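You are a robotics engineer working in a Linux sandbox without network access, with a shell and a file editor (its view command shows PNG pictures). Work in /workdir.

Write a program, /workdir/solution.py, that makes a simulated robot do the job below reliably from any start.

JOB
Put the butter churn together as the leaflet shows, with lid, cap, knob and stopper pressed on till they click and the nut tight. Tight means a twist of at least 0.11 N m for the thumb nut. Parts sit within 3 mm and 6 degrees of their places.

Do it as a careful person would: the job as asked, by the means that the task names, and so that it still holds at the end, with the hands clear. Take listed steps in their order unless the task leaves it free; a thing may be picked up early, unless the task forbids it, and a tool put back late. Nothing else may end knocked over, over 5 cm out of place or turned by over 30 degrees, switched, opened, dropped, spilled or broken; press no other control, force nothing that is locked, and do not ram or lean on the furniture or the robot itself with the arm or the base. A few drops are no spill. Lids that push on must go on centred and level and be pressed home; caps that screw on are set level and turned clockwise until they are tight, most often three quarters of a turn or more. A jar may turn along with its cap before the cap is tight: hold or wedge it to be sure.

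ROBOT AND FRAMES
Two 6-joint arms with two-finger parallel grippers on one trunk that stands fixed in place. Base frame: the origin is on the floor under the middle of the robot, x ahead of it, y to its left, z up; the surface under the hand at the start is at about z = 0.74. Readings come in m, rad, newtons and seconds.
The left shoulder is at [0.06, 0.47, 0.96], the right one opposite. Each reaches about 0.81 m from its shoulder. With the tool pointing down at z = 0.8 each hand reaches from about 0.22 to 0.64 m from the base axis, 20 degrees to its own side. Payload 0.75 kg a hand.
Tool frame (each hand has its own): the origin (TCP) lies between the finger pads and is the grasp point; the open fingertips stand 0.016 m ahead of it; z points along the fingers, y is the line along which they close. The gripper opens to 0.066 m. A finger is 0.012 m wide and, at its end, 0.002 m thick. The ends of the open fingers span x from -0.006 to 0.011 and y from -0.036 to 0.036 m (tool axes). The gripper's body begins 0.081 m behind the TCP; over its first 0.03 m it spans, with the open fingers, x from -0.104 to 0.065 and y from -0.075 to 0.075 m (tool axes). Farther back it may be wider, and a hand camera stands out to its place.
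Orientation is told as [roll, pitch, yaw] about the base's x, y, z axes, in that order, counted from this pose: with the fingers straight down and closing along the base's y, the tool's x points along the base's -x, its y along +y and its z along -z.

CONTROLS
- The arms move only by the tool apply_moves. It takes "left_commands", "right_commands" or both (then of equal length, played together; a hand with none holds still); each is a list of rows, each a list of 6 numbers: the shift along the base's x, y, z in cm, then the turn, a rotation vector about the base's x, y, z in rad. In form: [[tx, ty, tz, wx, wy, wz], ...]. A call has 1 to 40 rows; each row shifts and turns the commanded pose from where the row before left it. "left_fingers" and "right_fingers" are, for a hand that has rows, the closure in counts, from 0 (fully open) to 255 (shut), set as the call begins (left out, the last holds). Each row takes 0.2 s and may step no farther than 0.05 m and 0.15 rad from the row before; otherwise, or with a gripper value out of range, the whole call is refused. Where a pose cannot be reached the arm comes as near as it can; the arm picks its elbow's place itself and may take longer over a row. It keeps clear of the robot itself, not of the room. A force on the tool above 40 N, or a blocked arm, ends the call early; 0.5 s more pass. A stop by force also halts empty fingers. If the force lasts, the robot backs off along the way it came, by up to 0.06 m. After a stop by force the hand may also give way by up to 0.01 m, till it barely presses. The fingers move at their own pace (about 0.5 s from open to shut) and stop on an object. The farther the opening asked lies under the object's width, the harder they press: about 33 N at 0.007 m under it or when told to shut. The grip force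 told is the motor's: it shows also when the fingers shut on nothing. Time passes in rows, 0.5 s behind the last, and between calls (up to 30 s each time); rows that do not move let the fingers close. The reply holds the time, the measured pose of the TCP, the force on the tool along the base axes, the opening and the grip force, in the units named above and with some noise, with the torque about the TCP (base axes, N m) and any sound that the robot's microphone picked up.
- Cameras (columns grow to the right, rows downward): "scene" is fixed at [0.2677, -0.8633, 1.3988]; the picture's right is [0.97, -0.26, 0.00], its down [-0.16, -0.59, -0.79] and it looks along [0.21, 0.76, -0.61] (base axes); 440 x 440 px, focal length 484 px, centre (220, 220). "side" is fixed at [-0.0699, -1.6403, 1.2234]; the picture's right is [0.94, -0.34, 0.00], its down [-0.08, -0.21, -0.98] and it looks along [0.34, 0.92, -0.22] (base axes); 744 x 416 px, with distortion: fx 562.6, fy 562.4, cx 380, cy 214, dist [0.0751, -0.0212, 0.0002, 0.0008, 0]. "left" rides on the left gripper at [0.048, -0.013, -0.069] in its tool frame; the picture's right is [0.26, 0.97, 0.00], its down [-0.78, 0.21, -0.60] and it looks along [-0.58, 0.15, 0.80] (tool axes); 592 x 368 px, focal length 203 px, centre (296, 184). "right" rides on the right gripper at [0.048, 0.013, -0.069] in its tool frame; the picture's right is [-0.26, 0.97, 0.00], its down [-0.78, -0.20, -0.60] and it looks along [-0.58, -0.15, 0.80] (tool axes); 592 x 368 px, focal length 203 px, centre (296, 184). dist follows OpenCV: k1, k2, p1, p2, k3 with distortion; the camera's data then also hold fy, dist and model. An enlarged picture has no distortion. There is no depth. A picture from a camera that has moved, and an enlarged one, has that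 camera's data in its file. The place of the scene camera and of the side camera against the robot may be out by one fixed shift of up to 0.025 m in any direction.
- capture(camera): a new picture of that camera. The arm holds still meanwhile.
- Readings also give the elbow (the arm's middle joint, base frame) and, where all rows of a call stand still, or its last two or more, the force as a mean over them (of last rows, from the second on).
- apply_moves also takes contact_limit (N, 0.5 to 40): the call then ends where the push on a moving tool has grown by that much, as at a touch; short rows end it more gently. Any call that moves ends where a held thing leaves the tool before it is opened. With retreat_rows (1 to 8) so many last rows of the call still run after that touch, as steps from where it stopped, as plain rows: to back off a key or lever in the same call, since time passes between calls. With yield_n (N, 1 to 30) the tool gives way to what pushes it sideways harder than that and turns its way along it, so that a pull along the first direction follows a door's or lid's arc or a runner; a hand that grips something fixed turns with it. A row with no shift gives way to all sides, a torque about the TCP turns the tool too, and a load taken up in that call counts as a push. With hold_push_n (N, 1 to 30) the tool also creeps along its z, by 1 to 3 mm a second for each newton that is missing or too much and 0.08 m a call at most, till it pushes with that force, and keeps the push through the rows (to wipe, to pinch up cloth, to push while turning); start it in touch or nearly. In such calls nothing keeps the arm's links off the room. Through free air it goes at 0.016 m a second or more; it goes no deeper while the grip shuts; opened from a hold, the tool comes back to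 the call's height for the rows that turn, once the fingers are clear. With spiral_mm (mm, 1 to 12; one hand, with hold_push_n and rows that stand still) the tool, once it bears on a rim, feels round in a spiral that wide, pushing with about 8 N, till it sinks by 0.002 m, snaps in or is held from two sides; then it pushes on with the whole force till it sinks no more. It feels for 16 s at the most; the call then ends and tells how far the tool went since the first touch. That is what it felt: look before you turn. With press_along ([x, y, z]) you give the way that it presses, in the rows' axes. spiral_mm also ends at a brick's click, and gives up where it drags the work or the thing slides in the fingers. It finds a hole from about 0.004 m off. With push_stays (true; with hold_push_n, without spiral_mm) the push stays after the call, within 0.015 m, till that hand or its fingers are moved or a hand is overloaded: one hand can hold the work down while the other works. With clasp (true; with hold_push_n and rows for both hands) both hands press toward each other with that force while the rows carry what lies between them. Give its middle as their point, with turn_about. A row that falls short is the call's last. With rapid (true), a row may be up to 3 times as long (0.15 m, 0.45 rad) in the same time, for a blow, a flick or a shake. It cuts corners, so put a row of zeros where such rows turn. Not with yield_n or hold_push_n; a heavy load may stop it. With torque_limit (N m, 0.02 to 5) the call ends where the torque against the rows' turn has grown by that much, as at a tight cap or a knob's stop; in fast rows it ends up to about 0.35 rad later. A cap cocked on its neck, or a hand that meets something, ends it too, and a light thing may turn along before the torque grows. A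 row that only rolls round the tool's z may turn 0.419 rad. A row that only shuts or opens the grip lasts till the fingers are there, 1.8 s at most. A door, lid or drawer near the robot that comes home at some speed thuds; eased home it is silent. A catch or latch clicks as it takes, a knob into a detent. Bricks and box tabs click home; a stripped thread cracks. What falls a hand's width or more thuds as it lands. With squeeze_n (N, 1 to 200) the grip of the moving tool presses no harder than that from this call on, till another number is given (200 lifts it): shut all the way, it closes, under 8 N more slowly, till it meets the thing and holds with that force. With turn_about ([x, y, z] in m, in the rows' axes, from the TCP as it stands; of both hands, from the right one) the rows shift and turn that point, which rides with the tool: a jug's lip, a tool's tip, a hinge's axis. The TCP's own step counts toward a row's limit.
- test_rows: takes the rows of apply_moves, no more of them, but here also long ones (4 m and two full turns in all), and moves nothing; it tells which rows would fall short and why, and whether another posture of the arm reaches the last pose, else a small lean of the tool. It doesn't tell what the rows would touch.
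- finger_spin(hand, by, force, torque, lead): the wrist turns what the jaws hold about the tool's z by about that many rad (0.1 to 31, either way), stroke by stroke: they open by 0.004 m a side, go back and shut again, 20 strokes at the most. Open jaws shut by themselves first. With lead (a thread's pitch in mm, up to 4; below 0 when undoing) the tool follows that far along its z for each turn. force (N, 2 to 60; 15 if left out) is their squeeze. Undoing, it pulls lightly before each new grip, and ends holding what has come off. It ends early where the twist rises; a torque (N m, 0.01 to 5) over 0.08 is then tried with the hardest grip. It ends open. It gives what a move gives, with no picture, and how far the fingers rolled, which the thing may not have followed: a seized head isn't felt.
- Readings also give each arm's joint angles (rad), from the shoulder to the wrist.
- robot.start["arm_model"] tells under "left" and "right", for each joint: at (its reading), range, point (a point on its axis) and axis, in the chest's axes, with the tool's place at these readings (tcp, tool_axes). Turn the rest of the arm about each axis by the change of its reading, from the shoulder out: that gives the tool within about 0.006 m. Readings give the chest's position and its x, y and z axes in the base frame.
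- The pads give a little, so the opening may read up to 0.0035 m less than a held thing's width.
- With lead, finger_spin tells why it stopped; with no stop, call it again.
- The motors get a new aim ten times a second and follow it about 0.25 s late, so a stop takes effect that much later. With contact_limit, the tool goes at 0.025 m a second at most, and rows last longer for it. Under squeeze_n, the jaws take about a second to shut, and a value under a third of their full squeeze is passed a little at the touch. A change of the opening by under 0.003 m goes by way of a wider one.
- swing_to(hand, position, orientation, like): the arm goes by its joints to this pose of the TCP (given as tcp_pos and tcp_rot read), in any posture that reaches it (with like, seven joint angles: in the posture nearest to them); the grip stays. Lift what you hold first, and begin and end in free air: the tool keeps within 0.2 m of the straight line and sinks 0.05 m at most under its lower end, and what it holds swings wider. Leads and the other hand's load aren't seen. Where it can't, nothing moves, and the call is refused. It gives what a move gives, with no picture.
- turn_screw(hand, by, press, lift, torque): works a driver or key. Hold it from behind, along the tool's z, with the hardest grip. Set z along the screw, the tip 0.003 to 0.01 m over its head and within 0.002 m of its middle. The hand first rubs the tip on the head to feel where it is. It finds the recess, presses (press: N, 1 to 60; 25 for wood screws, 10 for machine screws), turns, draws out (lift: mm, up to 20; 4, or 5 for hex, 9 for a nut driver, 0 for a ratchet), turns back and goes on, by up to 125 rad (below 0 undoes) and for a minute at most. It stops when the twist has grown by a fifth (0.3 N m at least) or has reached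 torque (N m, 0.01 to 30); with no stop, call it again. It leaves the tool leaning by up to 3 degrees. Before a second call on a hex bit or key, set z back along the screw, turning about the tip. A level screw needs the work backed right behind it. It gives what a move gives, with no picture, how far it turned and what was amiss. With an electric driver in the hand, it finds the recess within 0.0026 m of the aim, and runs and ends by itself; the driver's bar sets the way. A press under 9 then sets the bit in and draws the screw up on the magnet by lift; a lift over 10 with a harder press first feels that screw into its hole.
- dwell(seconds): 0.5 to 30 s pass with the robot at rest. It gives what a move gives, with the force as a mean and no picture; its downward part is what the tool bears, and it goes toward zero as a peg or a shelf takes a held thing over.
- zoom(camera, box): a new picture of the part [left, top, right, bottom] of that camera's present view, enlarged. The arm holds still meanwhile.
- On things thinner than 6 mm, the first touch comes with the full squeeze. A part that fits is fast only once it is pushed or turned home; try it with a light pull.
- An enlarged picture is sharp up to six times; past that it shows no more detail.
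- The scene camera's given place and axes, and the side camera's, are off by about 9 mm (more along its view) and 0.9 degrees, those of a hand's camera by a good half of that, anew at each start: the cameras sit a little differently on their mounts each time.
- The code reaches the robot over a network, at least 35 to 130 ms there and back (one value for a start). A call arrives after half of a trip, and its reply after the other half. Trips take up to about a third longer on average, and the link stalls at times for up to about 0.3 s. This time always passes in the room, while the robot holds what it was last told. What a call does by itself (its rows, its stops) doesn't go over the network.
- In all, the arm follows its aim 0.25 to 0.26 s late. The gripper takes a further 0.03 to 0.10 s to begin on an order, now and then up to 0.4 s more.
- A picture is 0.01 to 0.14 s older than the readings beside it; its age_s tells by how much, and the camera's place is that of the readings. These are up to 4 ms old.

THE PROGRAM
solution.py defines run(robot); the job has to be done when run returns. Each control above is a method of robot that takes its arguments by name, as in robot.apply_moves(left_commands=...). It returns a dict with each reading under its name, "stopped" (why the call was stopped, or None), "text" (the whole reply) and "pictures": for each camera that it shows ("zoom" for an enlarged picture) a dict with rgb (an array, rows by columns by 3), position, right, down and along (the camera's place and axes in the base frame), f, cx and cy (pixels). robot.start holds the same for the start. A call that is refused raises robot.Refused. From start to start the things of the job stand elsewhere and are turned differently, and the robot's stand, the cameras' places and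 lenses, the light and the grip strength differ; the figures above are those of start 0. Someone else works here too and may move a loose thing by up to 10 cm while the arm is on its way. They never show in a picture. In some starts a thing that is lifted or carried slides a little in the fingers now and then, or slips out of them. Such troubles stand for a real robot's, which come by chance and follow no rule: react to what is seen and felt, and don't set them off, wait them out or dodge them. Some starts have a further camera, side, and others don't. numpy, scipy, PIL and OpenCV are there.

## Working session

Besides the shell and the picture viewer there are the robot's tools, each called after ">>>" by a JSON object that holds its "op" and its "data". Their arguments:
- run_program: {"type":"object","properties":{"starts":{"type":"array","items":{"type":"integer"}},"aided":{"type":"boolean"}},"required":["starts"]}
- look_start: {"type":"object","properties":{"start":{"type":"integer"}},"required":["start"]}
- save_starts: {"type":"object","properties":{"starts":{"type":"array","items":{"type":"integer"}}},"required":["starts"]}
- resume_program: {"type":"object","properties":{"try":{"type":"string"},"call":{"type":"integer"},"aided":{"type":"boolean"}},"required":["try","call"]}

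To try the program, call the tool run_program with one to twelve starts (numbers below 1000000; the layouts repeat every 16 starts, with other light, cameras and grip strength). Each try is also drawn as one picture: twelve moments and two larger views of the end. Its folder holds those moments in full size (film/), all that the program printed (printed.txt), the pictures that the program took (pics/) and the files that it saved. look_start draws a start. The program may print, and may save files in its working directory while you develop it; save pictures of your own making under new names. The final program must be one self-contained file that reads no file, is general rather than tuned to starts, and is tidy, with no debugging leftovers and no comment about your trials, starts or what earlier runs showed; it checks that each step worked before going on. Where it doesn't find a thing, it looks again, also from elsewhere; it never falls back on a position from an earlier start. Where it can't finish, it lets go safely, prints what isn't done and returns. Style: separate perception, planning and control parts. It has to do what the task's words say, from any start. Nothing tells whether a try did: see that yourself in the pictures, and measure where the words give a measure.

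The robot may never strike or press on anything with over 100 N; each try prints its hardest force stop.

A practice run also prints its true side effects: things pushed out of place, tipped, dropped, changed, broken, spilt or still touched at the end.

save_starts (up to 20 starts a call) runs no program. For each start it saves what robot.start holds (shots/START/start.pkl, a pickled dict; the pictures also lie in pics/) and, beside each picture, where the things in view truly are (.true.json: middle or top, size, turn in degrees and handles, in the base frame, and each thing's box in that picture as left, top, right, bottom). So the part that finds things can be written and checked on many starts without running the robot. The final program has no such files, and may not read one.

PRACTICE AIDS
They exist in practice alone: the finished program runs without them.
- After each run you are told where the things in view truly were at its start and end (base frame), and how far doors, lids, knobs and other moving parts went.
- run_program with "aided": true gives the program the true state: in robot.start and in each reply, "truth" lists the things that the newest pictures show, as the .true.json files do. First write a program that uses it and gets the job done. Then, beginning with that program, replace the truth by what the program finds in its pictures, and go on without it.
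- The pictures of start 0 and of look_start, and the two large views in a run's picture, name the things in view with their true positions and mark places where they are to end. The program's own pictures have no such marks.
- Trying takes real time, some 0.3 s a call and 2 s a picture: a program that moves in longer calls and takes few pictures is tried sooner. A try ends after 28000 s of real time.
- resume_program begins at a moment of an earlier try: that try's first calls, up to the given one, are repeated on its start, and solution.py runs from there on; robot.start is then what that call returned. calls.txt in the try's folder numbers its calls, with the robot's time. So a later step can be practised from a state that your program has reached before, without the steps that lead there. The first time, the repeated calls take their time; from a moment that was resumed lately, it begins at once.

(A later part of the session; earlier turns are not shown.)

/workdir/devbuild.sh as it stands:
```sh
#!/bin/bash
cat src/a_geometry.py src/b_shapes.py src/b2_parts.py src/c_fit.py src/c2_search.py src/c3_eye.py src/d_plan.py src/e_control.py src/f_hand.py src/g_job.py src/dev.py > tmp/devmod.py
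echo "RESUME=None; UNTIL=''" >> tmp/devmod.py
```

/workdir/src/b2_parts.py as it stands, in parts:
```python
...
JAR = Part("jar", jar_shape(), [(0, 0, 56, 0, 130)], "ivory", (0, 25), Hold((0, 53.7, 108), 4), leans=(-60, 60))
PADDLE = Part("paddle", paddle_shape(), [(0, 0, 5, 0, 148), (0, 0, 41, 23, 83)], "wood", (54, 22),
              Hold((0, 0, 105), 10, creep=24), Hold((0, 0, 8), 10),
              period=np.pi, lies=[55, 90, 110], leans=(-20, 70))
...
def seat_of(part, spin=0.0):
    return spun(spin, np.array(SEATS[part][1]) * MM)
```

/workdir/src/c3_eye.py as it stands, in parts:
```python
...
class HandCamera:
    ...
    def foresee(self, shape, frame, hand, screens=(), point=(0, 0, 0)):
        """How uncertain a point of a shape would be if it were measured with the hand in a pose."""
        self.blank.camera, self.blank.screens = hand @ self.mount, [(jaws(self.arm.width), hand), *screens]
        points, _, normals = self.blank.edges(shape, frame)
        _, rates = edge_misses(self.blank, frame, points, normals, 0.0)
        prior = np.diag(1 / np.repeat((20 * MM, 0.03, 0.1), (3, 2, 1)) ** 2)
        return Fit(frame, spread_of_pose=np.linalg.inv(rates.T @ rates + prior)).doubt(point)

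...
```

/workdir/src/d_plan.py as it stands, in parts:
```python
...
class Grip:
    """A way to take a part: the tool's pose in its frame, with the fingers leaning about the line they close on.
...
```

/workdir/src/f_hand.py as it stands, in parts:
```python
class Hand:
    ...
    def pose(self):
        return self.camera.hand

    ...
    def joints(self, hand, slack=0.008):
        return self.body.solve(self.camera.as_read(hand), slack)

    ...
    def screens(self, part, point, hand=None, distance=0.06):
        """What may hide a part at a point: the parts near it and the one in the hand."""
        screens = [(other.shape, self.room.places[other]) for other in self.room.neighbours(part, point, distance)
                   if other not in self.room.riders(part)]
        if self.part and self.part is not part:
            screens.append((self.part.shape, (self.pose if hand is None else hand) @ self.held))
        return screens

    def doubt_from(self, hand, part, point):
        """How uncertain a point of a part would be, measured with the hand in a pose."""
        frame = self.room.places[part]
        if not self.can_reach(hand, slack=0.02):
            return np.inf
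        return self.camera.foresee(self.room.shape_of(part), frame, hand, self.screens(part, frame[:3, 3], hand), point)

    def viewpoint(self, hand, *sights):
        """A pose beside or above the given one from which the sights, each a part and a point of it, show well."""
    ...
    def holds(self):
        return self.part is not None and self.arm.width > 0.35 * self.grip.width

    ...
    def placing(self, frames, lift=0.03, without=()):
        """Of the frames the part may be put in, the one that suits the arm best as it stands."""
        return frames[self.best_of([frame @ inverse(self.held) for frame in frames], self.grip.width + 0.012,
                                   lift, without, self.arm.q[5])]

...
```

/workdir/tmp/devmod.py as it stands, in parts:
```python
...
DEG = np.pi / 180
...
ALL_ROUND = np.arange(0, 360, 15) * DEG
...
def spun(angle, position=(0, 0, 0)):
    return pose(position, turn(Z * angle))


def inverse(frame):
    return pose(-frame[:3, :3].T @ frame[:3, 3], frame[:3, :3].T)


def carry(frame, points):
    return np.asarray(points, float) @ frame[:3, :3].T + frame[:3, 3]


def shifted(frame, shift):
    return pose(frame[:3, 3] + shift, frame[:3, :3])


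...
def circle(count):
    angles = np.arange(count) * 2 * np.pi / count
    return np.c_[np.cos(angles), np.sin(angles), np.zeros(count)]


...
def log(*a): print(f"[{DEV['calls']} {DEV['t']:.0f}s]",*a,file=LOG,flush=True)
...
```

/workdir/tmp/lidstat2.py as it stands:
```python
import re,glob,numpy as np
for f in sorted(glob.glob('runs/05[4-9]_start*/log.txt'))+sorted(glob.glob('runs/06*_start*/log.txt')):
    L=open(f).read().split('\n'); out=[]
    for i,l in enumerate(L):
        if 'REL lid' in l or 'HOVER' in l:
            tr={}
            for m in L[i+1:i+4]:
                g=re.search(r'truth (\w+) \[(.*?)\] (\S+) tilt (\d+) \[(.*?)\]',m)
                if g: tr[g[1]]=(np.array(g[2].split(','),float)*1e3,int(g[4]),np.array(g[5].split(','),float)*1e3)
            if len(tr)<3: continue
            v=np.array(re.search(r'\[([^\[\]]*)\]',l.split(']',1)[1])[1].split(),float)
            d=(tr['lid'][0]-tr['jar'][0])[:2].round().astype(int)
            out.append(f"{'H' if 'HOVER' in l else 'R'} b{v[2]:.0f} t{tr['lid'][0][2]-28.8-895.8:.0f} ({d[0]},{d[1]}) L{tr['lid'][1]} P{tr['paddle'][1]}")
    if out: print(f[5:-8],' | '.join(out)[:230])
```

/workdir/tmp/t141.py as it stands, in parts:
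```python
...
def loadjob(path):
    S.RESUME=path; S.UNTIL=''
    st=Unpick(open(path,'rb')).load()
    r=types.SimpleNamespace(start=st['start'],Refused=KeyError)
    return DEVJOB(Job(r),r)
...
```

>>> {"op": "run_program", "data": {"starts": [138,145,148,146,149,151,152,153], "aided": true}}

```text
start 138: the program ran to its end; ended at 438 s after 246 calls; force stops 0; side effects: none; picture: runs/058_start138/film.png
truly, at the start (base frame, m): churn jar middle [0.5, 0.012, 0.805], turned -163.0 degrees; churn paddle middle [0.663, -0.073, 0.814], turned 122.0 degrees; small gear middle [0.611, -0.353, 0.753], turned -53.0 degrees; crank wheel middle [0.451, -0.476, 0.771], turned 164.0 degrees; churn lid middle [0.496, 0.22, 0.777], turned 105.0 degrees; shaft cap middle [0.732, -0.41, 0.754], turned -107.0 degrees; thumb nut middle [0.578, -0.217, 0.754], turned 12.0 degrees; crank knob middle [0.518, -0.222, 0.764], turned 87.0 degrees; filler stopper middle [0.552, -0.408, 0.759], turned 166.0 degrees; parts board middle [0.609, -0.362, 0.744], turned -94.0 degrees
truly, at the end (base frame, m): churn jar middle [0.272, -0.006, 0.805], turned 176.0 degrees; churn paddle middle [0.272, -0.006, 0.822], turned 14.0 degrees; small gear middle [0.611, -0.353, 0.753], turned -53.0 degrees; crank wheel middle [0.451, -0.476, 0.771], turned 164.0 degrees; churn lid middle [0.272, -0.006, 0.891], turned -180.0 degrees; shaft cap middle [0.732, -0.41, 0.754], turned -107.0 degrees; thumb nut middle [0.578, -0.217, 0.754], turned 12.0 degrees; crank knob middle [0.518, -0.222, 0.764], turned 87.0 degrees; filler stopper middle [0.552, -0.408, 0.759], turned 166.0 degrees; parts board middle [0.609, -0.362, 0.744], turned -94.0 degrees
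trying again, as stopped in row 7 (left hand): the held thing left the tool; the commanded pose is now the measured one

start 145: the program ran to its end; ended at 453 s after 263 calls; force stops 0; side effects: none; picture: runs/058_start145/film.png
truly, at the start (base frame, m): churn jar middle [0.62, -0.094, 0.805], turned -51.0 degrees; churn paddle middle [0.465, -0.034, 0.814], turned 102.0 degrees; small gear middle [0.471, -0.328, 0.753], turned 141.0 degrees; crank wheel middle [0.661, -0.487, 0.771], turned -104.0 degrees; churn lid middle [0.44, 0.326, 0.777], turned 58.0 degrees; shaft cap middle [0.607, -0.575, 0.754], turned 28.0 degrees; thumb nut middle [0.42, -0.29, 0.751], turned -47.0 degrees; crank knob middle [0.657, -0.208, 0.756], turned 104.0 degrees; filler stopper middle [0.642, -0.347, 0.759], turned 122.0 degrees; parts board middle [0.537, 0.21, 0.753], turned -92.0 degrees; parts board middle [0.555, -0.455, 0.744], turned -93.0 degrees
truly, at the end (base frame, m): churn jar middle [0.274, -0.004, 0.805], turned -27.0 degrees; churn paddle middle [0.274, -0.004, 0.822], turned -166.0 degrees; small gear middle [0.471, -0.328, 0.753], turned 141.0 degrees; crank wheel middle [0.661, -0.487, 0.771], turned -104.0 degrees; churn lid middle [0.274, -0.004, 0.892], turned -179.0 degrees; shaft cap middle [0.607, -0.575, 0.754], turned 28.0 degrees; thumb nut middle [0.42, -0.29, 0.751], turned -47.0 degrees; crank knob middle [0.657, -0.208, 0.756], turned 104.0 degrees; filler stopper middle [0.642, -0.347, 0.759], turned 122.0 degrees; parts board middle [0.555, -0.455, 0.744], turned -93.0 degrees
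trying again, as stopped in row 10 (left hand): the held thing left the tool; the commanded pose is now the measured one

start 148: the program ran to its end; ended at 488 s after 277 calls; force stops 0; side effects: none; picture: runs/058_start148/film.png
truly, at the start (base frame, m): churn jar middle [0.438, -0.094, 0.805], turned 179.0 degrees; churn paddle middle [0.615, 0.005, 0.814], turned 43.0 degrees; small gear middle [0.587, -0.335, 0.753], turned -98.0 degrees; crank wheel middle [0.742, -0.347, 0.763], turned -171.0 degrees; churn lid middle [0.48, 0.356, 0.777], turned -36.0 degrees; shaft cap middle [0.566, -0.117, 0.746], turned -109.0 degrees; thumb nut middle [0.409, -0.221, 0.754], turned 61.0 degrees; crank knob middle [0.622, -0.123, 0.756], turned -123.0 degrees; filler stopper middle [0.452, -0.373, 0.759], turned -175.0 degrees
truly, at the end (base frame, m): churn jar middle [0.276, -0.01, 0.805], turned -162.0 degrees; churn paddle middle [0.277, -0.01, 0.822], turned -16.0 degrees; small gear middle [0.587, -0.335, 0.753], turned -98.0 degrees; crank wheel middle [0.742, -0.347, 0.763], turned -171.0 degrees; churn lid middle [0.276, -0.01, 0.891], turned -179.0 degrees; shaft cap middle [0.566, -0.117, 0.746], turned -109.0 degrees; thumb nut middle [0.409, -0.221, 0.754], turned 61.0 degrees; crank knob middle [0.622, -0.123, 0.756], turned -123.0 degrees; filler stopper middle [0.452, -0.373, 0.759], turned -175.0 degrees; parts board middle [0.539, -0.356, 0.744], turned -98.0 degrees; parts board middle [0.557, 0.277, 0.753], turned -94.0 degrees

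start 146: the program ran to its end; ended at 557 s after 301 calls; force stops 0; side effects: none; picture: runs/058_start146/film.png
truly, at the start (base frame, m): churn jar middle [0.478, -0.152, 0.805], turned 96.0 degrees; churn paddle middle [0.625, -0.029, 0.814], turned 91.0 degrees; small gear middle [0.569, -0.163, 0.745], turned 171.0 degrees; crank wheel middle [0.631, -0.504, 0.771], turned -131.0 degrees; churn lid middle [0.492, 0.31, 0.777], turned 45.0 degrees; shaft cap middle [0.527, -0.529, 0.754], turned 119.0 degrees; thumb nut middle [0.484, -0.46, 0.754], turned -9.0 degrees; crank knob middle [0.788, -0.417, 0.756], turned -24.0 degrees; filler stopper middle [0.42, -0.397, 0.759], turned -57.0 degrees; parts board middle [0.534, 0.222, 0.753], turned -106.0 degrees
truly, at the end (base frame, m): churn jar middle [0.267, 0.004, 0.805], turned 129.0 degrees; churn paddle middle [0.267, 0.004, 0.822], turned -6.0 degrees; small gear middle [0.568, -0.163, 0.745], turned 171.0 degrees; crank wheel middle [0.631, -0.504, 0.771], turned -131.0 degrees; churn lid middle [0.267, 0.004, 0.891], turned 179.0 degrees; shaft cap middle [0.527, -0.529, 0.754], turned 119.0 degrees; thumb nut middle [0.484, -0.46, 0.754], turned -9.0 degrees; crank knob middle [0.788, -0.417, 0.756], turned -24.0 degrees; filler stopper middle [0.42, -0.397, 0.759], turned -57.0 degrees; parts board middle [0.557, -0.481, 0.744], turned -84.0 degrees; red tape gun middle [0.441, 0.777, 0.769], turned 10.0 degrees
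trying again, as the jar is not where it was

start 149: the program ran to its end; ended at 696 s after 334 calls; force stops 0; side effects: none; picture: runs/058_start149/film.png
truly, at the start (base frame, m): churn jar middle [0.4, -0.065, 0.805], turned 91.0 degrees; churn paddle middle [0.506, 0.089, 0.814], turned 30.0 degrees; small gear middle [0.643, -0.385, 0.753], turned 85.0 degrees; crank wheel middle [0.435, -0.434, 0.771], turned -58.0 degrees; churn lid middle [0.516, 0.373, 0.777], turned -101.0 degrees; shaft cap middle [0.441, -0.338, 0.754], turned 63.0 degrees; thumb nut middle [0.642, -0.492, 0.754], turned -78.0 degrees; crank knob middle [0.6, -0.003, 0.756], turned 149.0 degrees; filler stopper middle [0.695, -0.327, 0.759], turned -175.0 degrees; parts board middle [0.559, -0.371, 0.744], turned -86.0 degrees; red tape gun middle [0.441, 0.877, 0.769], turned 10.0 degrees; parts board middle [0.567, 0.295, 0.753], turned -90.0 degrees
truly, at the end (base frame, m): churn jar middle [0.27, -0.001, 0.805], turned 105.0 degrees; churn paddle middle [0.302, -0.244, 0.767], turned 126.0 degrees; small gear middle [0.643, -0.385, 0.753], turned 85.0 degrees; crank wheel middle [0.435, -0.434, 0.771], turned -58.0 degrees; churn lid middle [0.516, 0.373, 0.777], turned -101.0 degrees; shaft cap middle [0.441, -0.338, 0.754], turned 63.0 degrees; thumb nut middle [0.642, -0.492, 0.754], turned -78.0 degrees; crank knob middle [0.6, -0.003, 0.756], turned 149.0 degrees; filler stopper middle [0.695, -0.327, 0.759], turned -175.0 degrees; parts board middle [0.559, -0.371, 0.744], turned -86.0 degrees; parts board middle [0.567, 0.295, 0.753], turned -90.0 degrees
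trying again, as the jar is not where it was
trying again, as the jar is not where it was
trying again, as the jar is not where it was
trying again, as the jar is not where it was
trying again, as the jar is not where it was
trying again, as the jar is not where it was

start 151: the program ran to its end; ended at 487 s after 292 calls; force stops 0; side effects: none; picture: runs/058_start151/film.png
truly, at the start (base frame, m): churn jar middle [0.607, 0.099, 0.805], turned 126.0 degrees; churn paddle middle [0.53, 0.265, 0.822], turned -121.0 degrees; small gear middle [0.545, -0.136, 0.753], turned 2.0 degrees; crank wheel middle [0.646, -0.333, 0.771], turned 23.0 degrees; churn lid middle [0.653, 0.424, 0.777], turned -90.0 degrees; shaft cap middle [0.385, -0.019, 0.746], turned 31.0 degrees; thumb nut middle [0.532, -0.304, 0.754], turned 154.0 degrees; crank knob middle [0.435, -0.094, 0.764], turned -74.0 degrees; filler stopper middle [0.572, -0.385, 0.752], turned -3.0 degrees; parts board middle [0.536, -0.225, 0.744], turned -78.0 degrees
truly, at the end (base frame, m): churn jar middle [0.276, 0.009, 0.805], turned 92.0 degrees; churn paddle middle [0.276, 0.009, 0.822], turned -120.0 degrees; small gear middle [0.545, -0.136, 0.753], turned 2.0 degrees; crank wheel middle [0.646, -0.333, 0.771], turned 23.0 degrees; churn lid middle [0.276, 0.009, 0.892], turned -177.0 degrees; shaft cap middle [0.297, -0.246, 0.746], turned 17.0 degrees; thumb nut middle [0.532, -0.304, 0.754], turned 154.0 degrees; crank knob middle [0.435, -0.094, 0.764], turned -74.0 degrees; filler stopper middle [0.572, -0.385, 0.752], turned -3.0 degrees; checked cloth middle [0.387, -0.745, 0.754]; parts board middle [0.572, 0.373, 0.753], turned -90.0 degrees
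trying again, as the jar does not stand level on its spot

start 152: the program ran to its end; ended at 407 s after 238 calls; force stops 0; side effects: none; picture: runs/058_start152/film.png
truly, at the start (base frame, m): churn jar middle [0.429, 0.103, 0.805], turned -63.0 degrees; churn paddle middle [0.57, 0.241, 0.822], turned -3.0 degrees; small gear middle [0.557, -0.203, 0.753], turned 137.0 degrees; crank wheel middle [0.746, -0.21, 0.766], turned 42.0 degrees; churn lid middle [0.601, 0.376, 0.777], turned 110.0 degrees; shaft cap middle [0.532, -0.272, 0.754], turned -166.0 degrees; thumb nut middle [0.451, -0.297, 0.754], turned 45.0 degrees; crank knob middle [0.563, 0.079, 0.756], turned -148.0 degrees; filler stopper middle [0.59, -0.355, 0.759], turned 17.0 degrees; parts board middle [0.566, 0.354, 0.753], turned -89.0 degrees
truly, at the end (base frame, m): churn jar middle [0.276, -0.006, 0.805], turned -95.0 degrees; churn paddle middle [0.276, -0.006, 0.822], turned 59.0 degrees; small gear middle [0.557, -0.203, 0.753], turned 137.0 degrees; crank wheel middle [0.746, -0.21, 0.766], turned 42.0 degrees; churn lid middle [0.276, -0.007, 0.892], turned 179.0 degrees; shaft cap middle [0.532, -0.272, 0.754], turned -166.0 degrees; thumb nut middle [0.451, -0.297, 0.754], turned 45.0 degrees; crank knob middle [0.563, 0.079, 0.756], turned -148.0 degrees; filler stopper middle [0.59, -0.355, 0.759], turned 17.0 degrees; checked cloth middle [0.387, -0.745, 0.754]; parts board middle [0.566, 0.354, 0.753], turned -89.0 degrees

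start 153: the program ran to its end; ended at 429 s after 259 calls; force stops 0; side effects: none; picture: runs/058_start153/film.png
truly, at the start (base frame, m): churn jar middle [0.491, 0.113, 0.805], turned -38.0 degrees; churn paddle middle [0.59, 0.279, 0.822], turned -155.0 degrees; small gear middle [0.679, 0.17, 0.745], turned 120.0 degrees; crank wheel middle [0.612, -0.336, 0.771], turned -129.0 degrees; churn lid middle [0.604, 0.442, 0.777], turned -37.0 degrees; shaft cap middle [0.399, -0.016, 0.746], turned -150.0 degrees; thumb nut middle [0.609, -0.211, 0.754], turned -110.0 degrees; crank knob middle [0.527, -0.218, 0.764], turned -120.0 degrees; filler stopper middle [0.41, -0.309, 0.759], turned -4.0 degrees; parts board middle [0.551, -0.235, 0.744], turned -92.0 degrees; parts board middle [0.539, 0.405, 0.753], turned -99.0 degrees
truly, at the end (base frame, m): churn jar middle [0.276, -0.002, 0.805], turned -56.0 degrees; churn paddle middle [0.275, -0.002, 0.822], turned -111.0 degrees; small gear middle [0.679, 0.17, 0.745], turned 120.0 degrees; crank wheel middle [0.612, -0.336, 0.771], turned -129.0 degrees; churn lid middle [0.276, -0.002, 0.891], turned -180.0 degrees; shaft cap middle [0.299, -0.25, 0.746], turned -165.0 degrees; thumb nut middle [0.609, -0.211, 0.754], turned -110.0 degrees; crank knob middle [0.527, -0.218, 0.764], turned -120.0 degrees; filler stopper middle [0.41, -0.309, 0.759], turned -4.0 degrees; parts board middle [0.539, 0.406, 0.753], turned -99.0 degrees; checked cloth middle [0.387, -0.745, 0.754]
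```

```bash
cd /workdir && cp final_052.py solution.py; for s in 138 145 148 146 149 151 152 153; do echo "--- $s"; grep -h "RESULT\|SETBACK\|NUDGED\| PIN\|flipped" runs/058_start$s/log.txt | cut -c1-150; grep -h -A1 " PIN" runs/058_start$s/log.txt | grep truth; done; python3 tmp/lidstat2.py | grep ^058
```

```text
--- 138
[73 138s]   flipped 0.62 0.42 [605.7 -30.4 799.1] tilt 121.7 yaw 177.7
[83 153s]   flipped 0.53 0.4 [602.4 -27.9 794.6] tilt 121.6 yaw 179.0
[93 173s] SETBACK stopped in row 7 (left hand): the held thing left the tool; the commanded pose is now the measured one 
[104 197s]   flipped 0.61 0.43 [609.6 -17.5 799.2] tilt 121.8 yaw 170.4
[110 210s]   flipped 0.57 0.38 [607.1 -15.7 793.9] tilt 121.7 yaw 171.7
[149 273s] RESULT [0.623, -0.048, 0.782] 64.0 tilt 58 ok 150s
[164 294s] RESULT no place
[195 344s] NUDGED [ 0.16 -0.99 -0.  ]
[212 369s]   PIN 0.63 n266 [-0.1  0.6 -0.4] tilt 3.6 yaw -0.4 v74
[212 369s]    truth paddle [0.273, -0.01, 0.822] 14.0 tilt 4 [0.745, 0.899]
--- 145
[72 116s]   flipped 0.63 0.39 [411.5  28.8 772.6] tilt 90.0 yaw -132.2
[78 129s]   flipped 0.63 0.42 [408.8  25.3 763.8] tilt 89.6 yaw -133.1
[110 178s] RESULT [0.436, 0.003, 0.771] 48.0 tilt 90 ok 72s
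[139 235s]   flipped 0.67 0.46 [ 496.6 -156.6  767.9] tilt 89.8 yaw -154.0
[144 242s]   flipped 0.62 0.58 [ 493.1 -157.1  771. ] tilt 90.5 yaw -152.3
[174 292s] RESULT [0.479, -0.127, 0.771] -153.0 tilt 90 ok 66s
[181 308s] NUDGED [-0.86 -0.52  0.  ]
[200 341s] SETBACK stopped in row 10 (left hand): the held thing left the tool; the commanded pose is now the measured one 
[225 379s]   PIN 0.69 n297 [-0.6 -0.1 -0.2] tilt 4.4 yaw -1.7 v78
[225 379s]    truth paddle [0.27, -0.006, 0.822] -166.0 tilt 4 [0.745, 0.899]
--- 148
[71 122s]   flipped 0.64 0.39 [505.8  -6.5 799.4] tilt 122.8 yaw -167.0
[77 137s]   flipped 0.58 0.37 [498.4   8.5 800.1] tilt 123.9 yaw -172.6
[112 190s] RESULT [0.527, 0.007, 0.783] 100.0 tilt 57 ok 80s
[141 242s]   flipped 0.51 0.39 [466.2 152.  763.5] tilt 73.9 yaw -85.5
[150 247s]   flipped 0.44 0.38 [466.  151.9 763.1] tilt 73.9 yaw -85.5
[179 314s]   flipped 0.56 0.42 [343.4 251.1 771.1] tilt 90.4 yaw 80.0
[209 365s] RESULT [0.496, 0.148, 0.772] 62.0 tilt 106 ok 130s
[216 381s] NUDGED [-0.5   0.87 -0.  ]
[238 419s]   PIN 0.60 n171 [ 0.3 -0.6 -0.4] tilt 4.6 yaw -1.4 v89
[238 419s]    truth paddle [0.274, -0.005, 0.822] -16.0 tilt 5 [0.743, 0.901]
--- 146
[72 116s]   flipped 0.59 0.46 [ 568.  -227.2  768.1] tilt 89.7 yaw 179.9
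[77 119s]   flipped 0.59 0.43 [ 568.3 -227.   767.2] tilt 89.4 yaw 179.5
[113 177s] RESULT [0.565, -0.192, 0.771] -180.0 tilt 90 ok 76s
[152 247s]   flipped 0.52 0.37 [414.7  36.8 754.6] tilt 70.0 yaw 53.2
[158 263s]   flipped 0.57 0.47 [413.2  38.3 756.2] tilt 71.0 yaw 55.6
[186 325s]   flipped 0.62 0.39 [ 330.4 -230.7  752.4] tilt 70.4 yaw -78.0
[210 376s] SETBACK the jar is not where it was 
[243 442s] RESULT [0.444, 0.026, 0.767] 95.0 tilt 110 ok 208s
[250 461s] NUDGED [-0.98  0.22  0.  ]
[270 496s]   PIN 0.60 n301 [ 0.5 -0.2  0.8] tilt 3.9 yaw 6.8 v101
[270 496s]    truth paddle [0.263, 0.005, 0.822] -6.0 tilt 4 [0.745, 0.899]
--- 149
[70 115s]   flipped 0.59 0.4 [443.9  77.9 753.3] tilt 70.6 yaw 114.1
[75 118s]   flipped 0.57 0.39 [444.   77.6 753.4] tilt 70.6 yaw 114.1
[101 179s]   flipped 0.6 0.38 [342.2 247.3 749.2] tilt 70.2 yaw -110.2
[137 245s] RESULT [0.471, 0.106, 0.767] -23.0 tilt 110 ok 142s
[164 306s]   flipped 0.58 0.41 [ 457.2 -147.5  753.2] tilt 69.8 yaw 154.7
[169 309s]   flipped 0.56 0.41 [ 457.2 -147.   752.1] tilt 69.9 yaw 154.7
[208 382s]   flipped 0.6 0.39 [ 321.3 -214.2  750.6] tilt 71.3 yaw -12.7
[227 419s] SETBACK the jar is not where it was 
[242 456s] SETBACK the jar is not where it was 
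[257 494s] SETBACK the jar is not where it was 
[272 531s] SETBACK the jar is not where it was 
[287 569s] SETBACK the jar is not where it was 
[302 607s] SETBACK the jar is not where it was 
[317 645s] SETBACK the jar is not where it was 
[317 645s] RESULT [0.475, -0.124, 0.767] -68.0 tilt 110 FAILED the jar is not where it was 351s
--- 151
[74 112s] SETBACK the jar does not stand level on its spot 
[124 189s]   flipped 0.6 0.4 [438.3 385.8 761.9] tilt 66.8 yaw 40.7
[133 192s]   flipped 0.59 0.4 [438.6 385.8 761.7] tilt 66.8 yaw -139.3
[164 257s]   flipped 0.61 0.37 [342.3 238.9 752.7] tilt 70.8 yaw 73.0
[195 317s] RESULT [0.461, 0.368, 0.774] -92.0 tilt 113 ok 137s
[209 346s] RESULT no place
[238 390s] NUDGED [-0.72  0.69  0.  ]
[258 427s]   PIN 0.70 n296 [0.  0.4 0.6] tilt 4.0 yaw -0.3 v83
[258 427s]    truth paddle [0.273, 0.013, 0.822] -121.0 tilt 4 [0.745, 0.899]
--- 152
[68 103s]   flipped 0.61 0.41 [378.1 280.  753.7] tilt 64.6 yaw 69.5
[73 106s]   flipped 0.59 0.41 [377.2 281.  756.6] tilt 66.5 yaw 70.1
[103 163s]   flipped 0.6 0.41 [321.9 211.2 751.2] tilt 70.8 yaw -164.6
[138 225s] RESULT [0.407, 0.279, 0.772] 116.0 tilt 114 ok 131s
[154 257s] RESULT no place
[183 303s] NUDGED [-0.62 -0.79  0.  ]
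[203 340s]   PIN 0.61 n225 [ 0.7  0.  -0.7] tilt 4.1 yaw 1.3 v70
[203 340s]    truth paddle [0.273, -0.01, 0.822] 59.0 tilt 4 [0.745, 0.899]
--- 153
[117 183s]   flipped 0.53 0.39 [557.2 362.4 780.3] tilt 89.3 yaw 44.5
[126 190s]   flipped 0.52 0.38 [557.1 362.5 780.3] tilt 89.4 yaw 44.6
[161 249s] RESULT [0.58, 0.336, 0.779] -135.0 tilt 90 ok 85s
[175 280s] RESULT no place
[205 328s] NUDGED [ 0.61  0.8  -0.  ]
[223 364s]   PIN 0.57 n304 [-0.4  0.2 -0. ] tilt 4.4 yaw -4.1 v79
[223 364s]    truth paddle [0.279, 0.002, 0.822] -111.0 tilt 5 [0.744, 0.9]
058_start138 H b6 t4 (1,-8) L0 P4 | R b-17 t-19 (1,-8) L0 P4 | H b5 t-23 (3,1) L0 P1 | R b-6 t-33 (0,-1) L1 P0
058_start145 H b7 t4 (-9,-4) L0 P4 | R b-22 t-24 (-8,-2) L1 P4 | H b6 t-23 (1,1) L0 P0 | R b-4 t-33 (0,0) L0 P0
058_start146 H b6 t3 (-10,4) L1 P4 | R b-20 t-22 (-10,4) L0 P4 | H b5 t-23 (0,2) L0 P0 | R b-5 t-33 (0,0) L0 P0
058_start148 H b7 t5 (-3,13) L0 P5 | R b-19 t-21 (-3,11) L0 P5 | H b6 t-22 (1,0) L0 P0 | R b-5 t-33 (1,0) L1 P0
058_start151 H b7 t4 (-8,5) L0 P4 | R b-18 t-20 (-7,7) L0 P4 | H b4 t-24 (0,-1) L0 P0 | R b-5 t-33 (0,0) L1 P0
058_start152 H b7 t6 (-7,-6) L1 P4 | R b-22 t-23 (-9,-5) L1 P4 | H b5 t-22 (0,0) L0 P0 | R b-6 t-33 (0,-1) L1 P0
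058_start153 H b6 t4 (8,8) L0 P5 | R b-17 t-19 (7,9) L0 P5 | H b7 t-21 (0,0) L0 P0 | R b-6 t-33 (-1,0) L1 P0
```

```bash
cd /workdir && awk '{n=$1; gsub(/\[/,"",n); if (n+0>=205 && n+0<=258) print}' runs/058_start149/log.txt | grep -v "truth \(gear\|wheel\|lid\|cap\|nut\|knob\|stop\|leaf\|gun\|cloth\)" | cut -c1-170 | head -50; echo; awk '{n=$1; gsub(/\[/,"",n); if (n+0>=200 && n+0<=228) print}' runs/058_start146/log.txt | grep -v "truth \(gear\|wheel\|lid\|cap\|nut\|knob\|stop\|leaf\|gun\|cloth\)" | cut -c1-170 | head -30
```

```text
[208 382s]   flipped 0.6 0.39 [ 321.3 -214.2  750.6] tilt 71.3 yaw -12.7
[208 382s] sight paddle 0.60 1.00 n314 [ 279.3 -308.   786.2] tilt 108.9 yaw 128.4 v68
[211 392s] sight paddle 0.50 1.00 n271 [ 276.4 -312.1  789.9] tilt 109.9 yaw 126.2 v69
[213 396s] sight paddle 0.49 1.00 n270 [ 276.1 -315.5  790.7] tilt 110.3 yaw 125.8 v70
[213 396s]   miss [ 0.93 -0.52 -4.66] 1.2 fz 5.6
[215 399s] sight paddle 0.49 1.00 n270 [ 276.  -315.5  790.6] tilt 110.3 yaw 125.7 v71
[215 399s]   miss [ 0.04 -1.01 -1.16] 0.9 fz 5.1
[217 402s]   gripped 0.0089 32.9 [-112.4    1.    63.7] tilt 114.1 yaw -123.2 [ 0.89  0.96  1.28 -0.18  1.68  2.93]
[221 404s]   load 0.37 0.86 [-115.     1.4   62.4] tilt 112.8 yaw -120.6 0.0088 v74
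[223 412s] sight jar 0.59 0.50 n251 [268.4  10.5 730.6] tilt 2.8 yaw 104.8 v75
[223 412s]   lean right [ 0.    0.21  0.21  1.65 -0.17  2.18] [0.62 0.59 1.3  0.99 1.9  1.1 ]
[224 412s] sight jar 0.82 0.50 n242 [263.3   0.6 734.6] tilt 0.9 yaw 103.7 v76
[224 412s]   lean right [ 0.    0.01  0.01  1.16 -0.34  2.14] [0.62 0.59 1.3  0.99 1.9  1.1 ]
[225 412s]   load 0.60 0.90 [-113.2    1.2   62.3] tilt 113.6 yaw -122.2 0.0088 v77
[227 419s] sight jar 0.52 0.50 n15 [264.7   2.5 729.6] tilt 3.1 yaw 103.7 v78
[227 419s] SETBACK the jar is not where it was 
[227 419s]    truth jar [0.27, -0.001, 0.805] 105.0 tilt 0 [0.74, 0.87]
[227 419s]    truth paddle [0.27, 0.001, 0.928] -59.0 tilt 1 [0.853, 1.004]
[227 419s]    truth spout [0.317, -0.092, 0.414] 0.0 tilt 0 [0.398, 0.43]
[227 419s]    truth base [0.33, -0.264, 0.444] -90.0 tilt 0 [0.39, 0.499]
[233 437s] churn jar 0.76 m0.73 [264.8 -11.4 740.9] tilt 1.0 yaw -0.5 err[ -4 -10   1] T0
[235 438s] sight jar 0.79 0.92 n724 [264.9 -11.7 736.8] tilt 1.0 yaw 103.7 v79
[235 438s]   lean left [ 0.   -0.21 -0.21 -3.    2.44 -2.27] [-1.17  0.35  1.22  0.07  1.53  0.03]
[238 450s] sight jar 0.77 0.75 n309 [266.1   1.1 734.2] tilt 0.2 yaw 104.3 v80
[238 450s]   lean right [ 0.    0.07  0.07  1.06 -0.58  1.98] [0.55 0.43 1.52 1.06 1.68 1.08]
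[239 450s] sight jar 0.77 0.75 n309 [267.1   0.9 733.8] tilt 0.0 yaw 104.2 v81
[239 450s]   lean right [ 0.    0.06  0.06  1.04 -0.6   1.97] [0.55 0.43 1.52 1.06 1.68 1.08]
[240 450s]   load 0.59 1.00 [-113.8    1.3   61.6] tilt 113.3 yaw -121.2 0.0088 v82
[242 456s] sight jar 0.35 0.50 n23 [261.8  -8.1 724. ] tilt 9.2 yaw 104.2 v83
[242 456s] SETBACK the jar is not where it was 
[242 456s]    truth jar [0.27, -0.001, 0.805] 105.0 tilt 0 [0.74, 0.87]
[242 456s]    truth paddle [0.27, 0.002, 0.927] -73.0 tilt 2 [0.851, 1.003]
[242 456s]    truth spout [0.317, -0.092, 0.414] 0.0 tilt 0 [0.398, 0.43]
[242 456s]    truth base [0.33, -0.264, 0.444] -90.0 tilt 0 [0.39, 0.499]
[248 474s] churn jar 0.77 m0.74 [269.7  -9.8 740.1] tilt 0.1 yaw 0.3 err[ 0 -9  0] T0
[250 476s] sight jar 0.78 0.95 n720 [269.6  -9.9 736.5] tilt 0.1 yaw 104.2 v84
[250 476s]   lean left [ 0.   -0.24 -0.24 -2.94  2.43 -2.29] [-1.16  0.36  1.22  0.06  1.53  0.04]
[253 487s] sight jar 0.80 0.75 n349 [267.1   1.1 733.9] tilt 0.0 yaw 104.2 v85
[253 487s]   lean right [ 0.    0.06  0.06  1.06 -0.6   1.97] [0.56 0.44 1.52 1.06 1.69 1.09]
[254 487s] sight jar 0.79 0.75 n347 [267.3   1.2 733.8] tilt 0.0 yaw 104.2 v86
[254 487s]   lean right [ 0.    0.06  0.06  1.05 -0.6   1.97] [0.56 0.44 1.52 1.06 1.69 1.09]
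[255 487s]   load 0.59 1.00 [-113.3    0.6   62.3] tilt 113.8 yaw -122.2 0.0088 v87
[257 494s] sight jar 0.77 0.50 n15 [246.7   1.1 703.4] tilt 5.8 yaw 104.3 v88
[257 494s] SETBACK the jar is not where it was 
[257 494s]    truth jar [0.27, -0.001, 0.805] 105.0 tilt 0 [0.74, 0.87]
[257 494s]    truth paddle [0.27, 0.001, 0.928] -74.0 tilt 1 [0.853, 1.004]
[257 494s]    truth spout [0.317, -0.092, 0.414] 0.0 tilt 0 [0.398, 0.43]
[257 494s]    truth base [0.33, -0.264, 0.444] -90.0 tilt 0 [0.39, 0.499]

[201 363s] sight jar 0.58 0.50 n53 [268.    5.1 729.4] tilt 2.7 yaw 120.0 v71
[201 363s]   lean right [ 0.    0.02  0.02  4.81 -0.58 -1.98] [0.69 0.8  0.83 1.05 1.9  1.45]
[202 363s] sight jar 0.60 0.50 n55 [257.    6.6 730.8] tilt 2.1 yaw 120.7 v72
[202 363s]   lean right [ 0.    0.35  0.35  6.26 -0.21 -1.88] [0.69 0.8  0.83 1.05 1.9  1.45]
[203 363s]   load 0.54 0.97 [-109.6    1.    69. ] tilt 117.5 yaw 125.9 0.0084 v73
[205 369s] sight jar 0.70 0.50 n67 [243.8   6.1 719.5] tilt 7.2 yaw 120.8 v74
[205 369s]   lean right [ 0.    2.18  2.18  1.57 -7.83 -3.09] [0.85 0.66 1.16 0.96 1.59 1.32]
[207 373s]   load 0.61 1.00 [-109.6    0.3   68.5] tilt 117.4 yaw 125.9 0.0084 v75
[208 373s] sight jar 0.41 0.50 n88 [263.9  -6.3 710.1] tilt 7.6 yaw 116.5 v76
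[208 373s]   lean right [  0.     2.01   2.01  -2.04 -13.65  -3.36] [0.79 0.85 1.14 1.01 1.66 1.09]
[208 373s]   miss [35.4  -4.58 -0.96] 7.1 fz 3.7
[210 376s] sight jar 0.29 0.50 n90 [278.5 -11.2 710.2] tilt 15.6 yaw 113.1 v77
[210 376s] SETBACK the jar is not where it was 
[210 376s]    truth jar [0.267, 0.004, 0.805] 130.0 tilt 0 [0.74, 0.87]
[210 376s]    truth paddle [0.279, -0.001, 0.831] 7.0 tilt 11 [0.747, 0.915]
[216 396s] churn jar 0.60 m0.59 [267.5   0.  740.3] tilt 0.3 yaw -0.1 err[ 0 -4  0] T0
[218 398s] sight jar 0.63 0.97 n723 [267.1  -0.7 738.7] tilt 0.3 yaw 113.7 v78
[218 398s]   lean left [ 0.    0.02  0.02 -0.03  0.68  0.08] [-1.13  0.32  1.26  0.    1.55  0.02]
[221 412s] sight jar 0.85 0.50 n118 [278.6 -15.7 732.8] tilt 5.9 yaw 113.5 v79
[221 412s]   lean right [  0.     2.92   2.92   3.57 -17.21  -3.22] [0.88 0.73 1.   1.14 1.6  1.47]
[222 412s] sight jar 0.84 0.50 n118 [255.6   0.1 728.7] tilt 0.8 yaw 109.7 v80
[222 412s]   lean right [  0.     3.06   3.06   4.19 -17.22  -3.2 ] [0.88 0.73 1.   1.14 1.6  1.47]
[225 412s]   load 0.53 0.65 [-96.8   4.5  90.7] tilt 129.2 yaw 132.0 0.0085 v83
[227 419s] sight jar 0.48 0.50 n63 [270.8   0.2 724.8] tilt 1.9 yaw 109.6 v84
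```

```bash
cd /workdir && python3 tools.py tmp/o.png 3 0.7 runs/058_start149/v07{5,7,8}.jpg runs/058_start146/v07{1,4,6}.jpg; awk '{n=$1; gsub(/\[/,"",n); if (n+0>=227 && n+0<=245) print}' runs/058_start146/log.txt | grep -v "truth \(gear\|wheel\|lid\|cap\|nut\|knob\|stop\|leaf\|gun\|cloth\)" | cut -c1-170 | head -30
```

```text
[227 419s] sight jar 0.48 0.50 n63 [270.8   0.2 724.8] tilt 1.9 yaw 109.6 v84
[229 423s]   load 0.61 0.95 [-93.1   0.3  93.7] tilt 131.3 yaw 139.2 0.0085 v85
[230 423s] sight jar 0.81 0.50 n154 [278.7   4.9 732.3] tilt 4.4 yaw 109.6 v86
[230 423s]   lean right [  0.     3.13   3.13   5.43 -12.92  -3.04] [0.83 0.73 1.22 0.89 1.51 1.33]
[230 423s]   miss [ 10.58  -1.97 -14.61] 6.9 fz 3.5
[232 426s] sight jar 0.80 0.50 n166 [266.9   3.9 732.6] tilt 1.2 yaw 112.3 v87
[232 426s]   lean right [  0.     3.44   3.44   5.4  -12.4   -2.99] [0.86 0.72 1.26 0.83 1.42 1.27]
[232 426s]   miss [ 2.63  1.31 -1.37] 1.1 fz 3.4
[234 429s] sight jar 0.80 0.50 n171 [265.2   1.9 732.8] tilt 0.2 yaw 112.6 v88
[234 429s]   lean right [  0.     3.5    3.5    5.51 -12.33  -2.98] [0.85 0.71 1.29 0.83 1.4  1.25]
[234 429s]   miss [-1.01  0.23  0.11] 0.4 fz 2.4
[235 429s]   load 0.68 1.00 [-93.3   0.4  93.6] tilt 131.1 yaw 139.2 0.0085 v89
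[236 431s]   lower 8.0 [-0.76  0.22 12.29] [ 0.4 -0.8  4.5]
[237 433s]   lower 8.0 [ 0.34 -0.24  6.1 ] [0.7 1.3 3.6]
[238 436s]   lower 8.0 [ 0.24 -1.05 -0.72] [2.2 1.3 4.5]
[240 440s]   opened [ 2.1  1.8 -0.2] [271.1  -5.6 872. ] 0.0197
[242 442s] track jar 0.73 0.57 n275 [263.9   3.6 731.8] tilt 0.6 yaw 112.6 v90
[243 442s]   INSPECT paddle 0.66 1.00 n242 [ 0.1  0.  -1. ] tilt 0.2 yaw -127.3 v91
[243 442s]    truth paddle [0.267, 0.004, 0.822] -6.0 tilt 0 [0.748, 0.896]
[243 442s] RESULT [0.444, 0.026, 0.767] 95.0 tilt 110 ok 208s
[245 449s] sight jar 0.65 0.66 n439 [264.7  16.6 737.7] tilt 4.5 yaw 112.6 v92
[245 449s]   lean right [ 0.    2.93  2.93  2.5  -8.34 -3.55] [ 1.17  0.71  0.88 -0.11  1.65 -0.11]
```

View /workdir/tmp/o.png

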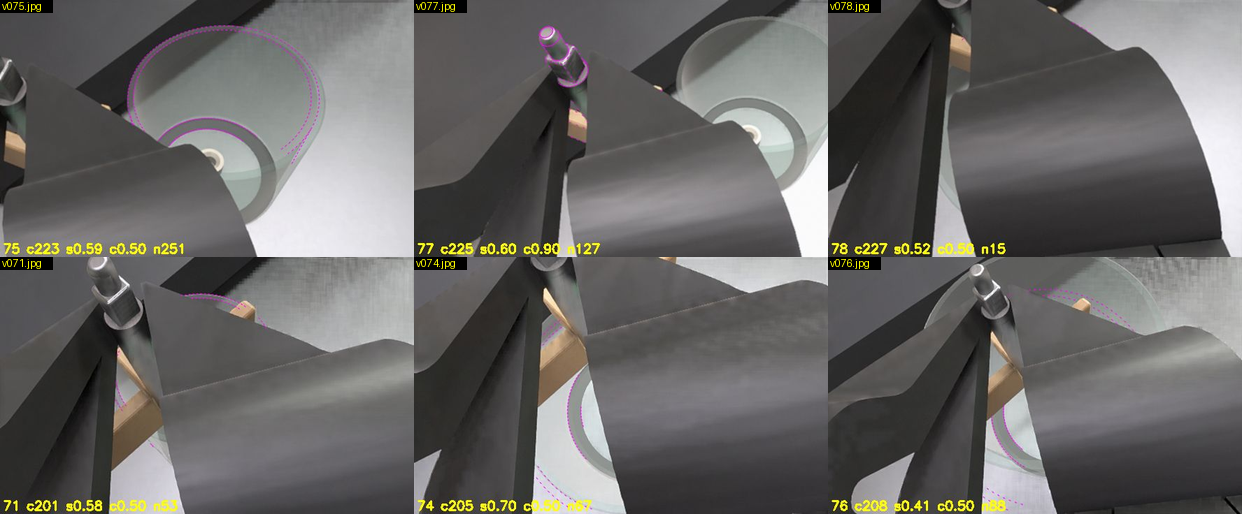

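```bash
cd /workdir && cat > tmp/nstat.py <<'EOF'
import re,glob,numpy as np,collections
rows=collections.defaultdict(list)
for f in sorted(glob.glob('runs/05[0-9]_start*/log.txt')):
    stage=''
    for line in open(f):
        if '=====' in line: stage=line.split()[3] if len(line.split())>3 else ''
        m=re.match(r'\[(\d+) .*\] sight (\w+) (\S+) (\S+) n(\d+) \[.*\] tilt (\S+)',line)
        if m: rows[(m[2],stage if m[2] in('jar','lid') else '')].append((int(m[5]),float(m[3]),float(m[6])))
for k,v in sorted(rows.items()):
    v=np.array(v); print(k,len(v),np.percentile(v[:,0],[0,1,5,25,50,100]).round().astype(int))
v=np.array(rows[('jar','fall')]+rows[('jar','paddle')])
for lo,hi in((0,40),(40,80),(80,120),(120,160),(160,200),(200,260),(260,350),(350,900)):
    s=v[(v[:,0]>=lo)&(v[:,0]<hi)]
    if len(s): print(lo,hi,len(s),'tilt',np.percentile(s[:,2],[25,50,75,95]).round(1),'score',np.percentile(s[:,1],[5,50]).round(2))
EOF
python3 tmp/nstat.py
```

```text
('cap', '') 277 [109 109 110 120 121 123]
('gear', '') 194 [187 188 192 195 199 212]
('jar', '') 73 [197 201 418 497 653 741]
('jar', 'fall') 227 [  8  15  64 222 364 725]
('jar', 'jar') 287 [108 137 196 474 621 743]
('jar', 'lid') 168 [ 97 103 121 201 299 725]
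('jar', 'paddle') 397 [ 47 120 184 359 450 735]
('knob', '') 218 [136 137 146 152 162 165]
('lid', 'cap') 70 [396 399 406 424 442 509]
('lid', 'gear') 70 [328 329 333 368 419 537]
('lid', 'knob') 60 [387 394 415 444 468 566]
('lid', 'lid') 700 [287 315 361 445 554 665]
('lid', 'nut') 317 [146 214 271 362 415 688]
('lid', 'stopper') 68 [332 337 368 409 456 568]
('lid', 'wheel') 70 [235 255 270 393 506 664]
('nut', '') 258 [124 142 159 186 187 224]
('paddle', '') 716 [ 60 140 200 283 303 340]
('stopper', '') 159 [121 148 149 150 151 194]
('wheel', '') 197 [314 343 395 473 544 622]
0 40 7 tilt [ 2.6  5.8  9.  12.1] score [0.31 0.35]
40 80 8 tilt [0.3 2.  3.3 6.4] score [0.52 0.77]
80 120 13 tilt [ 0.1  0.3  0.8 10.8] score [0.36 0.8 ]
120 160 18 tilt [0.1 0.3 1.4 4.4] score [0.66 0.8 ]
160 200 33 tilt [0.1 0.1 0.2 0.9] score [0.64 0.78]
200 260 74 tilt [0.  0.1 0.1 2.6] score [0.59 0.74]
260 350 49 tilt [0.  0.  0.1 1.3] score [0.63 0.75]
350 900 422 tilt [0.  0.1 0.2 0.7] score [0.66 0.79]
```

```bash
cd /workdir && ./devbuild.sh; head -c 1500 tmp/t141.py
```

```text
import sys; sys.path.insert(0,'/workdir/tmp')
import devmod as S
from devmod import *
import types
def loadjob(path):
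    S.RESUME=path; S.UNTIL=''
    st=Unpick(open(path,'rb')).load()
    r=types.SimpleNamespace(start=st['start'],Refused=KeyError)
    return DEVJOB(Job(r),r)
if __name__=='__main__':
  job=loadjob('/workdir/runs/056_start141/ck_jar.pkl')
  for p in list(job.room.places):
    if p is not JAR: job.room.places.pop(p)
  for place in ((.558,.325),(.35,.25),(.65,.1)):
   for hd in range(0,360,30):
    fr=pose(rotation=turn(Z*hd*DEG)@turn(Y*109.8*DEG)@turn(Z*30*DEG)); fr=shifted(fr,np.r_[place,0]-carry(fr,PADDLE.middle)); fr=shifted(fr,Z*(.748-PADDLE.lowest(fr)))
    job.room.places[PADDLE]=fr
    h=job.hand_to_take(PADDLE); c,g=h.best_grip(PADDLE)
    if g is None: print(place,hd,'none'); continue
    hand=fr@g.pose; held=inverse(g.pose)
    d=carry(held,Z*0); ax=held[:3,2]; t=FINGERTIP-d; perp=t-ax*(t@ax)
    print(place,hd,h.name,round(c,2),g.ready,'tilt',round(angle_between(hand[:3,2],-Z)/DEG),'lean',round(np.arctan2(held[0,2],-held[2,2])/DEG),'offlevel',round(hand[2,1],2),'along',round(t@ax*1e3,1),'depth',round(norm(perp)*1e3,1),'over',round((carry(hand,finger_points(g.opening))[:,2].min()-.748)*1e3,1))
```

```bash
cd /workdir && cat > tmp/t146.py <<'EOF'
from t141 import *
job=loadjob('/workdir/runs/056_start141/ck_jar.pkl'); room=job.room
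for p in list(room.places):
    if p is not JAR: room.places.pop(p)
sock=carry(room.places[JAR],seat_of(PADDLE)[:3,3])
for hand in job.hands[1:]:
  for lean in (0,20,35,45,55,62,68):
    g=Grip(PADDLE,PADDLE.holds[0],0.3,lean*DEG,0); hand.part,hand.grip,hand.held=PADDLE,g,inverse(g.pose); hand.arm.width=.009
    out=[]
    frames=[pose(sock)@spun(s) for s in ALL_ROUND]
    for q5 in (0.,2.9):
        hand.arm.q[5]=q5
        try: fr=hand.placing(frames,.14,[JAR])
        except Setback: out.append('none'); continue
        near=shifted(fr,Z*.142)@inverse(hand.held)
        vp=hand.viewpoint(near,(JAR,Z*.06),(JAR,Z*.008))
        d=lambda h: round(1e3*hand.doubt_from(h,JAR,Z*.008),2)
        out.append(f"q{np.round(hand.joints(fr@inverse(hand.held)),1)[3:]} vp{((vp-near)[:3,3]*1e3).round()} {d(vp)} | "+' '.join(str(d(shifted(fr,Z*z)@inverse(hand.held))) for z in(.142,.105,.07,.042,.02)))
    print(lean,*out,sep='\n   ')
EOF
cd tmp && python3 t146.py
```

```text
0
   q[0.  1.3 0.1] vp[0. 0. 0.] 0.32 | 0.32 0.23 0.16 0.11 0.08
   q[0.  1.2 2.9] vp[0. 0. 0.] 0.32 | 0.32 0.23 0.16 0.11 0.08
20
   q[-0.3  1.5 -1.1] vp[-100.    0.    0.] 0.24 | inf 0.29 0.19 0.13 0.11
   q[0.1 0.7 2.8] vp[-49. -35.   0.] 0.24 | 0.42 0.29 0.19 0.13 0.11
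35
   q[-0.6  1.5 -1.2] vp[-60.   0.   0.] 0.37 | 0.52 0.39 0.29 0.24 0.2
   q[0.5 0.4 2.5] vp[-81. -59.   0.] 0.27 | 0.53 0.38 0.28 0.24 0.2
45
   q[0.8 1.5 1.1] vp[ 31. -95.   0.] 0.36 | 0.77 0.41 0.36 0.33 0.35
   q[0.8 1.5 1.1] vp[ 31. -95.   0.] 0.36 | 0.77 0.41 0.36 0.33 0.35
55
   q[0.9 1.5 1.1] vp[ 24. -18.   0.] 0.84 | 3.32 2.01 0.3 0.26 0.26
   q[0.9 1.5 1.1] vp[ 24. -18.   0.] 0.84 | 3.32 2.01 0.3 0.26 0.26
62
   q[1.  1.6 1. ] vp[-9. 29.  0.] 0.94 | 3.38 1.33 0.63 0.23 0.22
   q[1.  1.6 1. ] vp[-9. 29.  0.] 0.94 | 3.38 1.33 0.63 0.23 0.22
68
   q[1.2 1.4 0.9] vp[-9. 29.  0.] 0.65 | 2.15 1.27 1.13 0.25 0.2
   q[1.1 1.7 1. ] vp[-9. 29.  0.] 0.65 | 2.16 1.27 1.11 0.25 0.19
```

```bash
cd /workdir && cat > tmp/t146b.py <<'EOF'
from t141 import *
import time
job=loadjob('/workdir/runs/056_start141/ck_jar.pkl'); room=job.room
for p in list(room.places):
    if p is not JAR: room.places.pop(p)
sock=carry(room.places[JAR],seat_of(PADDLE)[:3,3])
hand=job.hands[1]
for lean in (62,):
    g=Grip(PADDLE,PADDLE.holds[0],0.0,lean*DEG,0); hand.part,hand.grip,hand.held=PADDLE,g,inverse(g.pose); hand.arm.width=.009
    for s in ALL_ROUND:
        fr=pose(sock)@spun(s)
        try: hand.placing([fr],.14,[JAR])
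        except Setback: continue
        near=shifted(fr,Z*.142)@inverse(hand.held); t=time.time()
        vp=hand.viewpoint(near,(JAR,Z*.06),(JAR,Z*.008))
        d=lambda h: round(1e3*hand.doubt_from(h,JAR,Z*.008),2)
        print(round(s/DEG),np.round(hand.joints(fr@inverse(hand.held)),1)[3:],((vp-near)[:3,3]*1e3).round(),d(vp),round(time.time()-t,2),[ [d(shifted(near,w*r)) for w in circle(8)] for r in (.14,)])
    for r in (.03,.06,.1,.14,.18):
        print(r,[round(1e3*hand.camera.foresee(JAR.shape,room.places[JAR],h,hand.screens(JAR,sock,h),Z*.008),2) for w in circle(10) for h in [shifted(near,w*r)]])
EOF
cd tmp && python3 t146b.py
```

```text
285 [1.6 0.8 0.8] [19. 57.  0.] 0.44 0.57 [[2.85, 3.64, 1.12, 20.0, 20.0, 1.41, 0.78, 0.75]]
300 [1.4 1.1 0.9] [19. 57.  0.] 0.55 0.51 [[1.95, inf, 0.97, 18.44, 20.0, 5.88, 0.61, 1.51]]
315 [1.2 1.3 1. ] [-19.  57.   0.] 0.43 0.47 [[inf, inf, inf, 6.81, 20.0, 11.35, 0.54, 1.14]]
330 [1.  1.6 1. ] [-19.  57.   0.] 0.5 0.39 [[inf, inf, inf, 1.12, 20.0, 20.0, 1.39, 0.79]]
0.03 [1.4, 0.89, 1.29, 1.63, 1.17, 2.17, 4.83, 9.62, 5.74, 2.6]
0.06 [1.62, 0.99, 0.84, 0.5, 1.16, 4.82, 20.0, 20.0, 8.23, 0.84]
0.1 [1.24, 3.6, 1.74, 0.7, 1.64, 20.0, 20.0, 7.84, 2.1, 1.57]
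0.14 [0.75, 2.21, 14.45, 1.19, 1.8, 20.0, 20.0, 7.08, 0.54, 2.38]
0.18 [0.96, 4.74, 20.0, 7.44, 9.4, 20.0, 20.0, 3.89, 0.44, 0.63]
```

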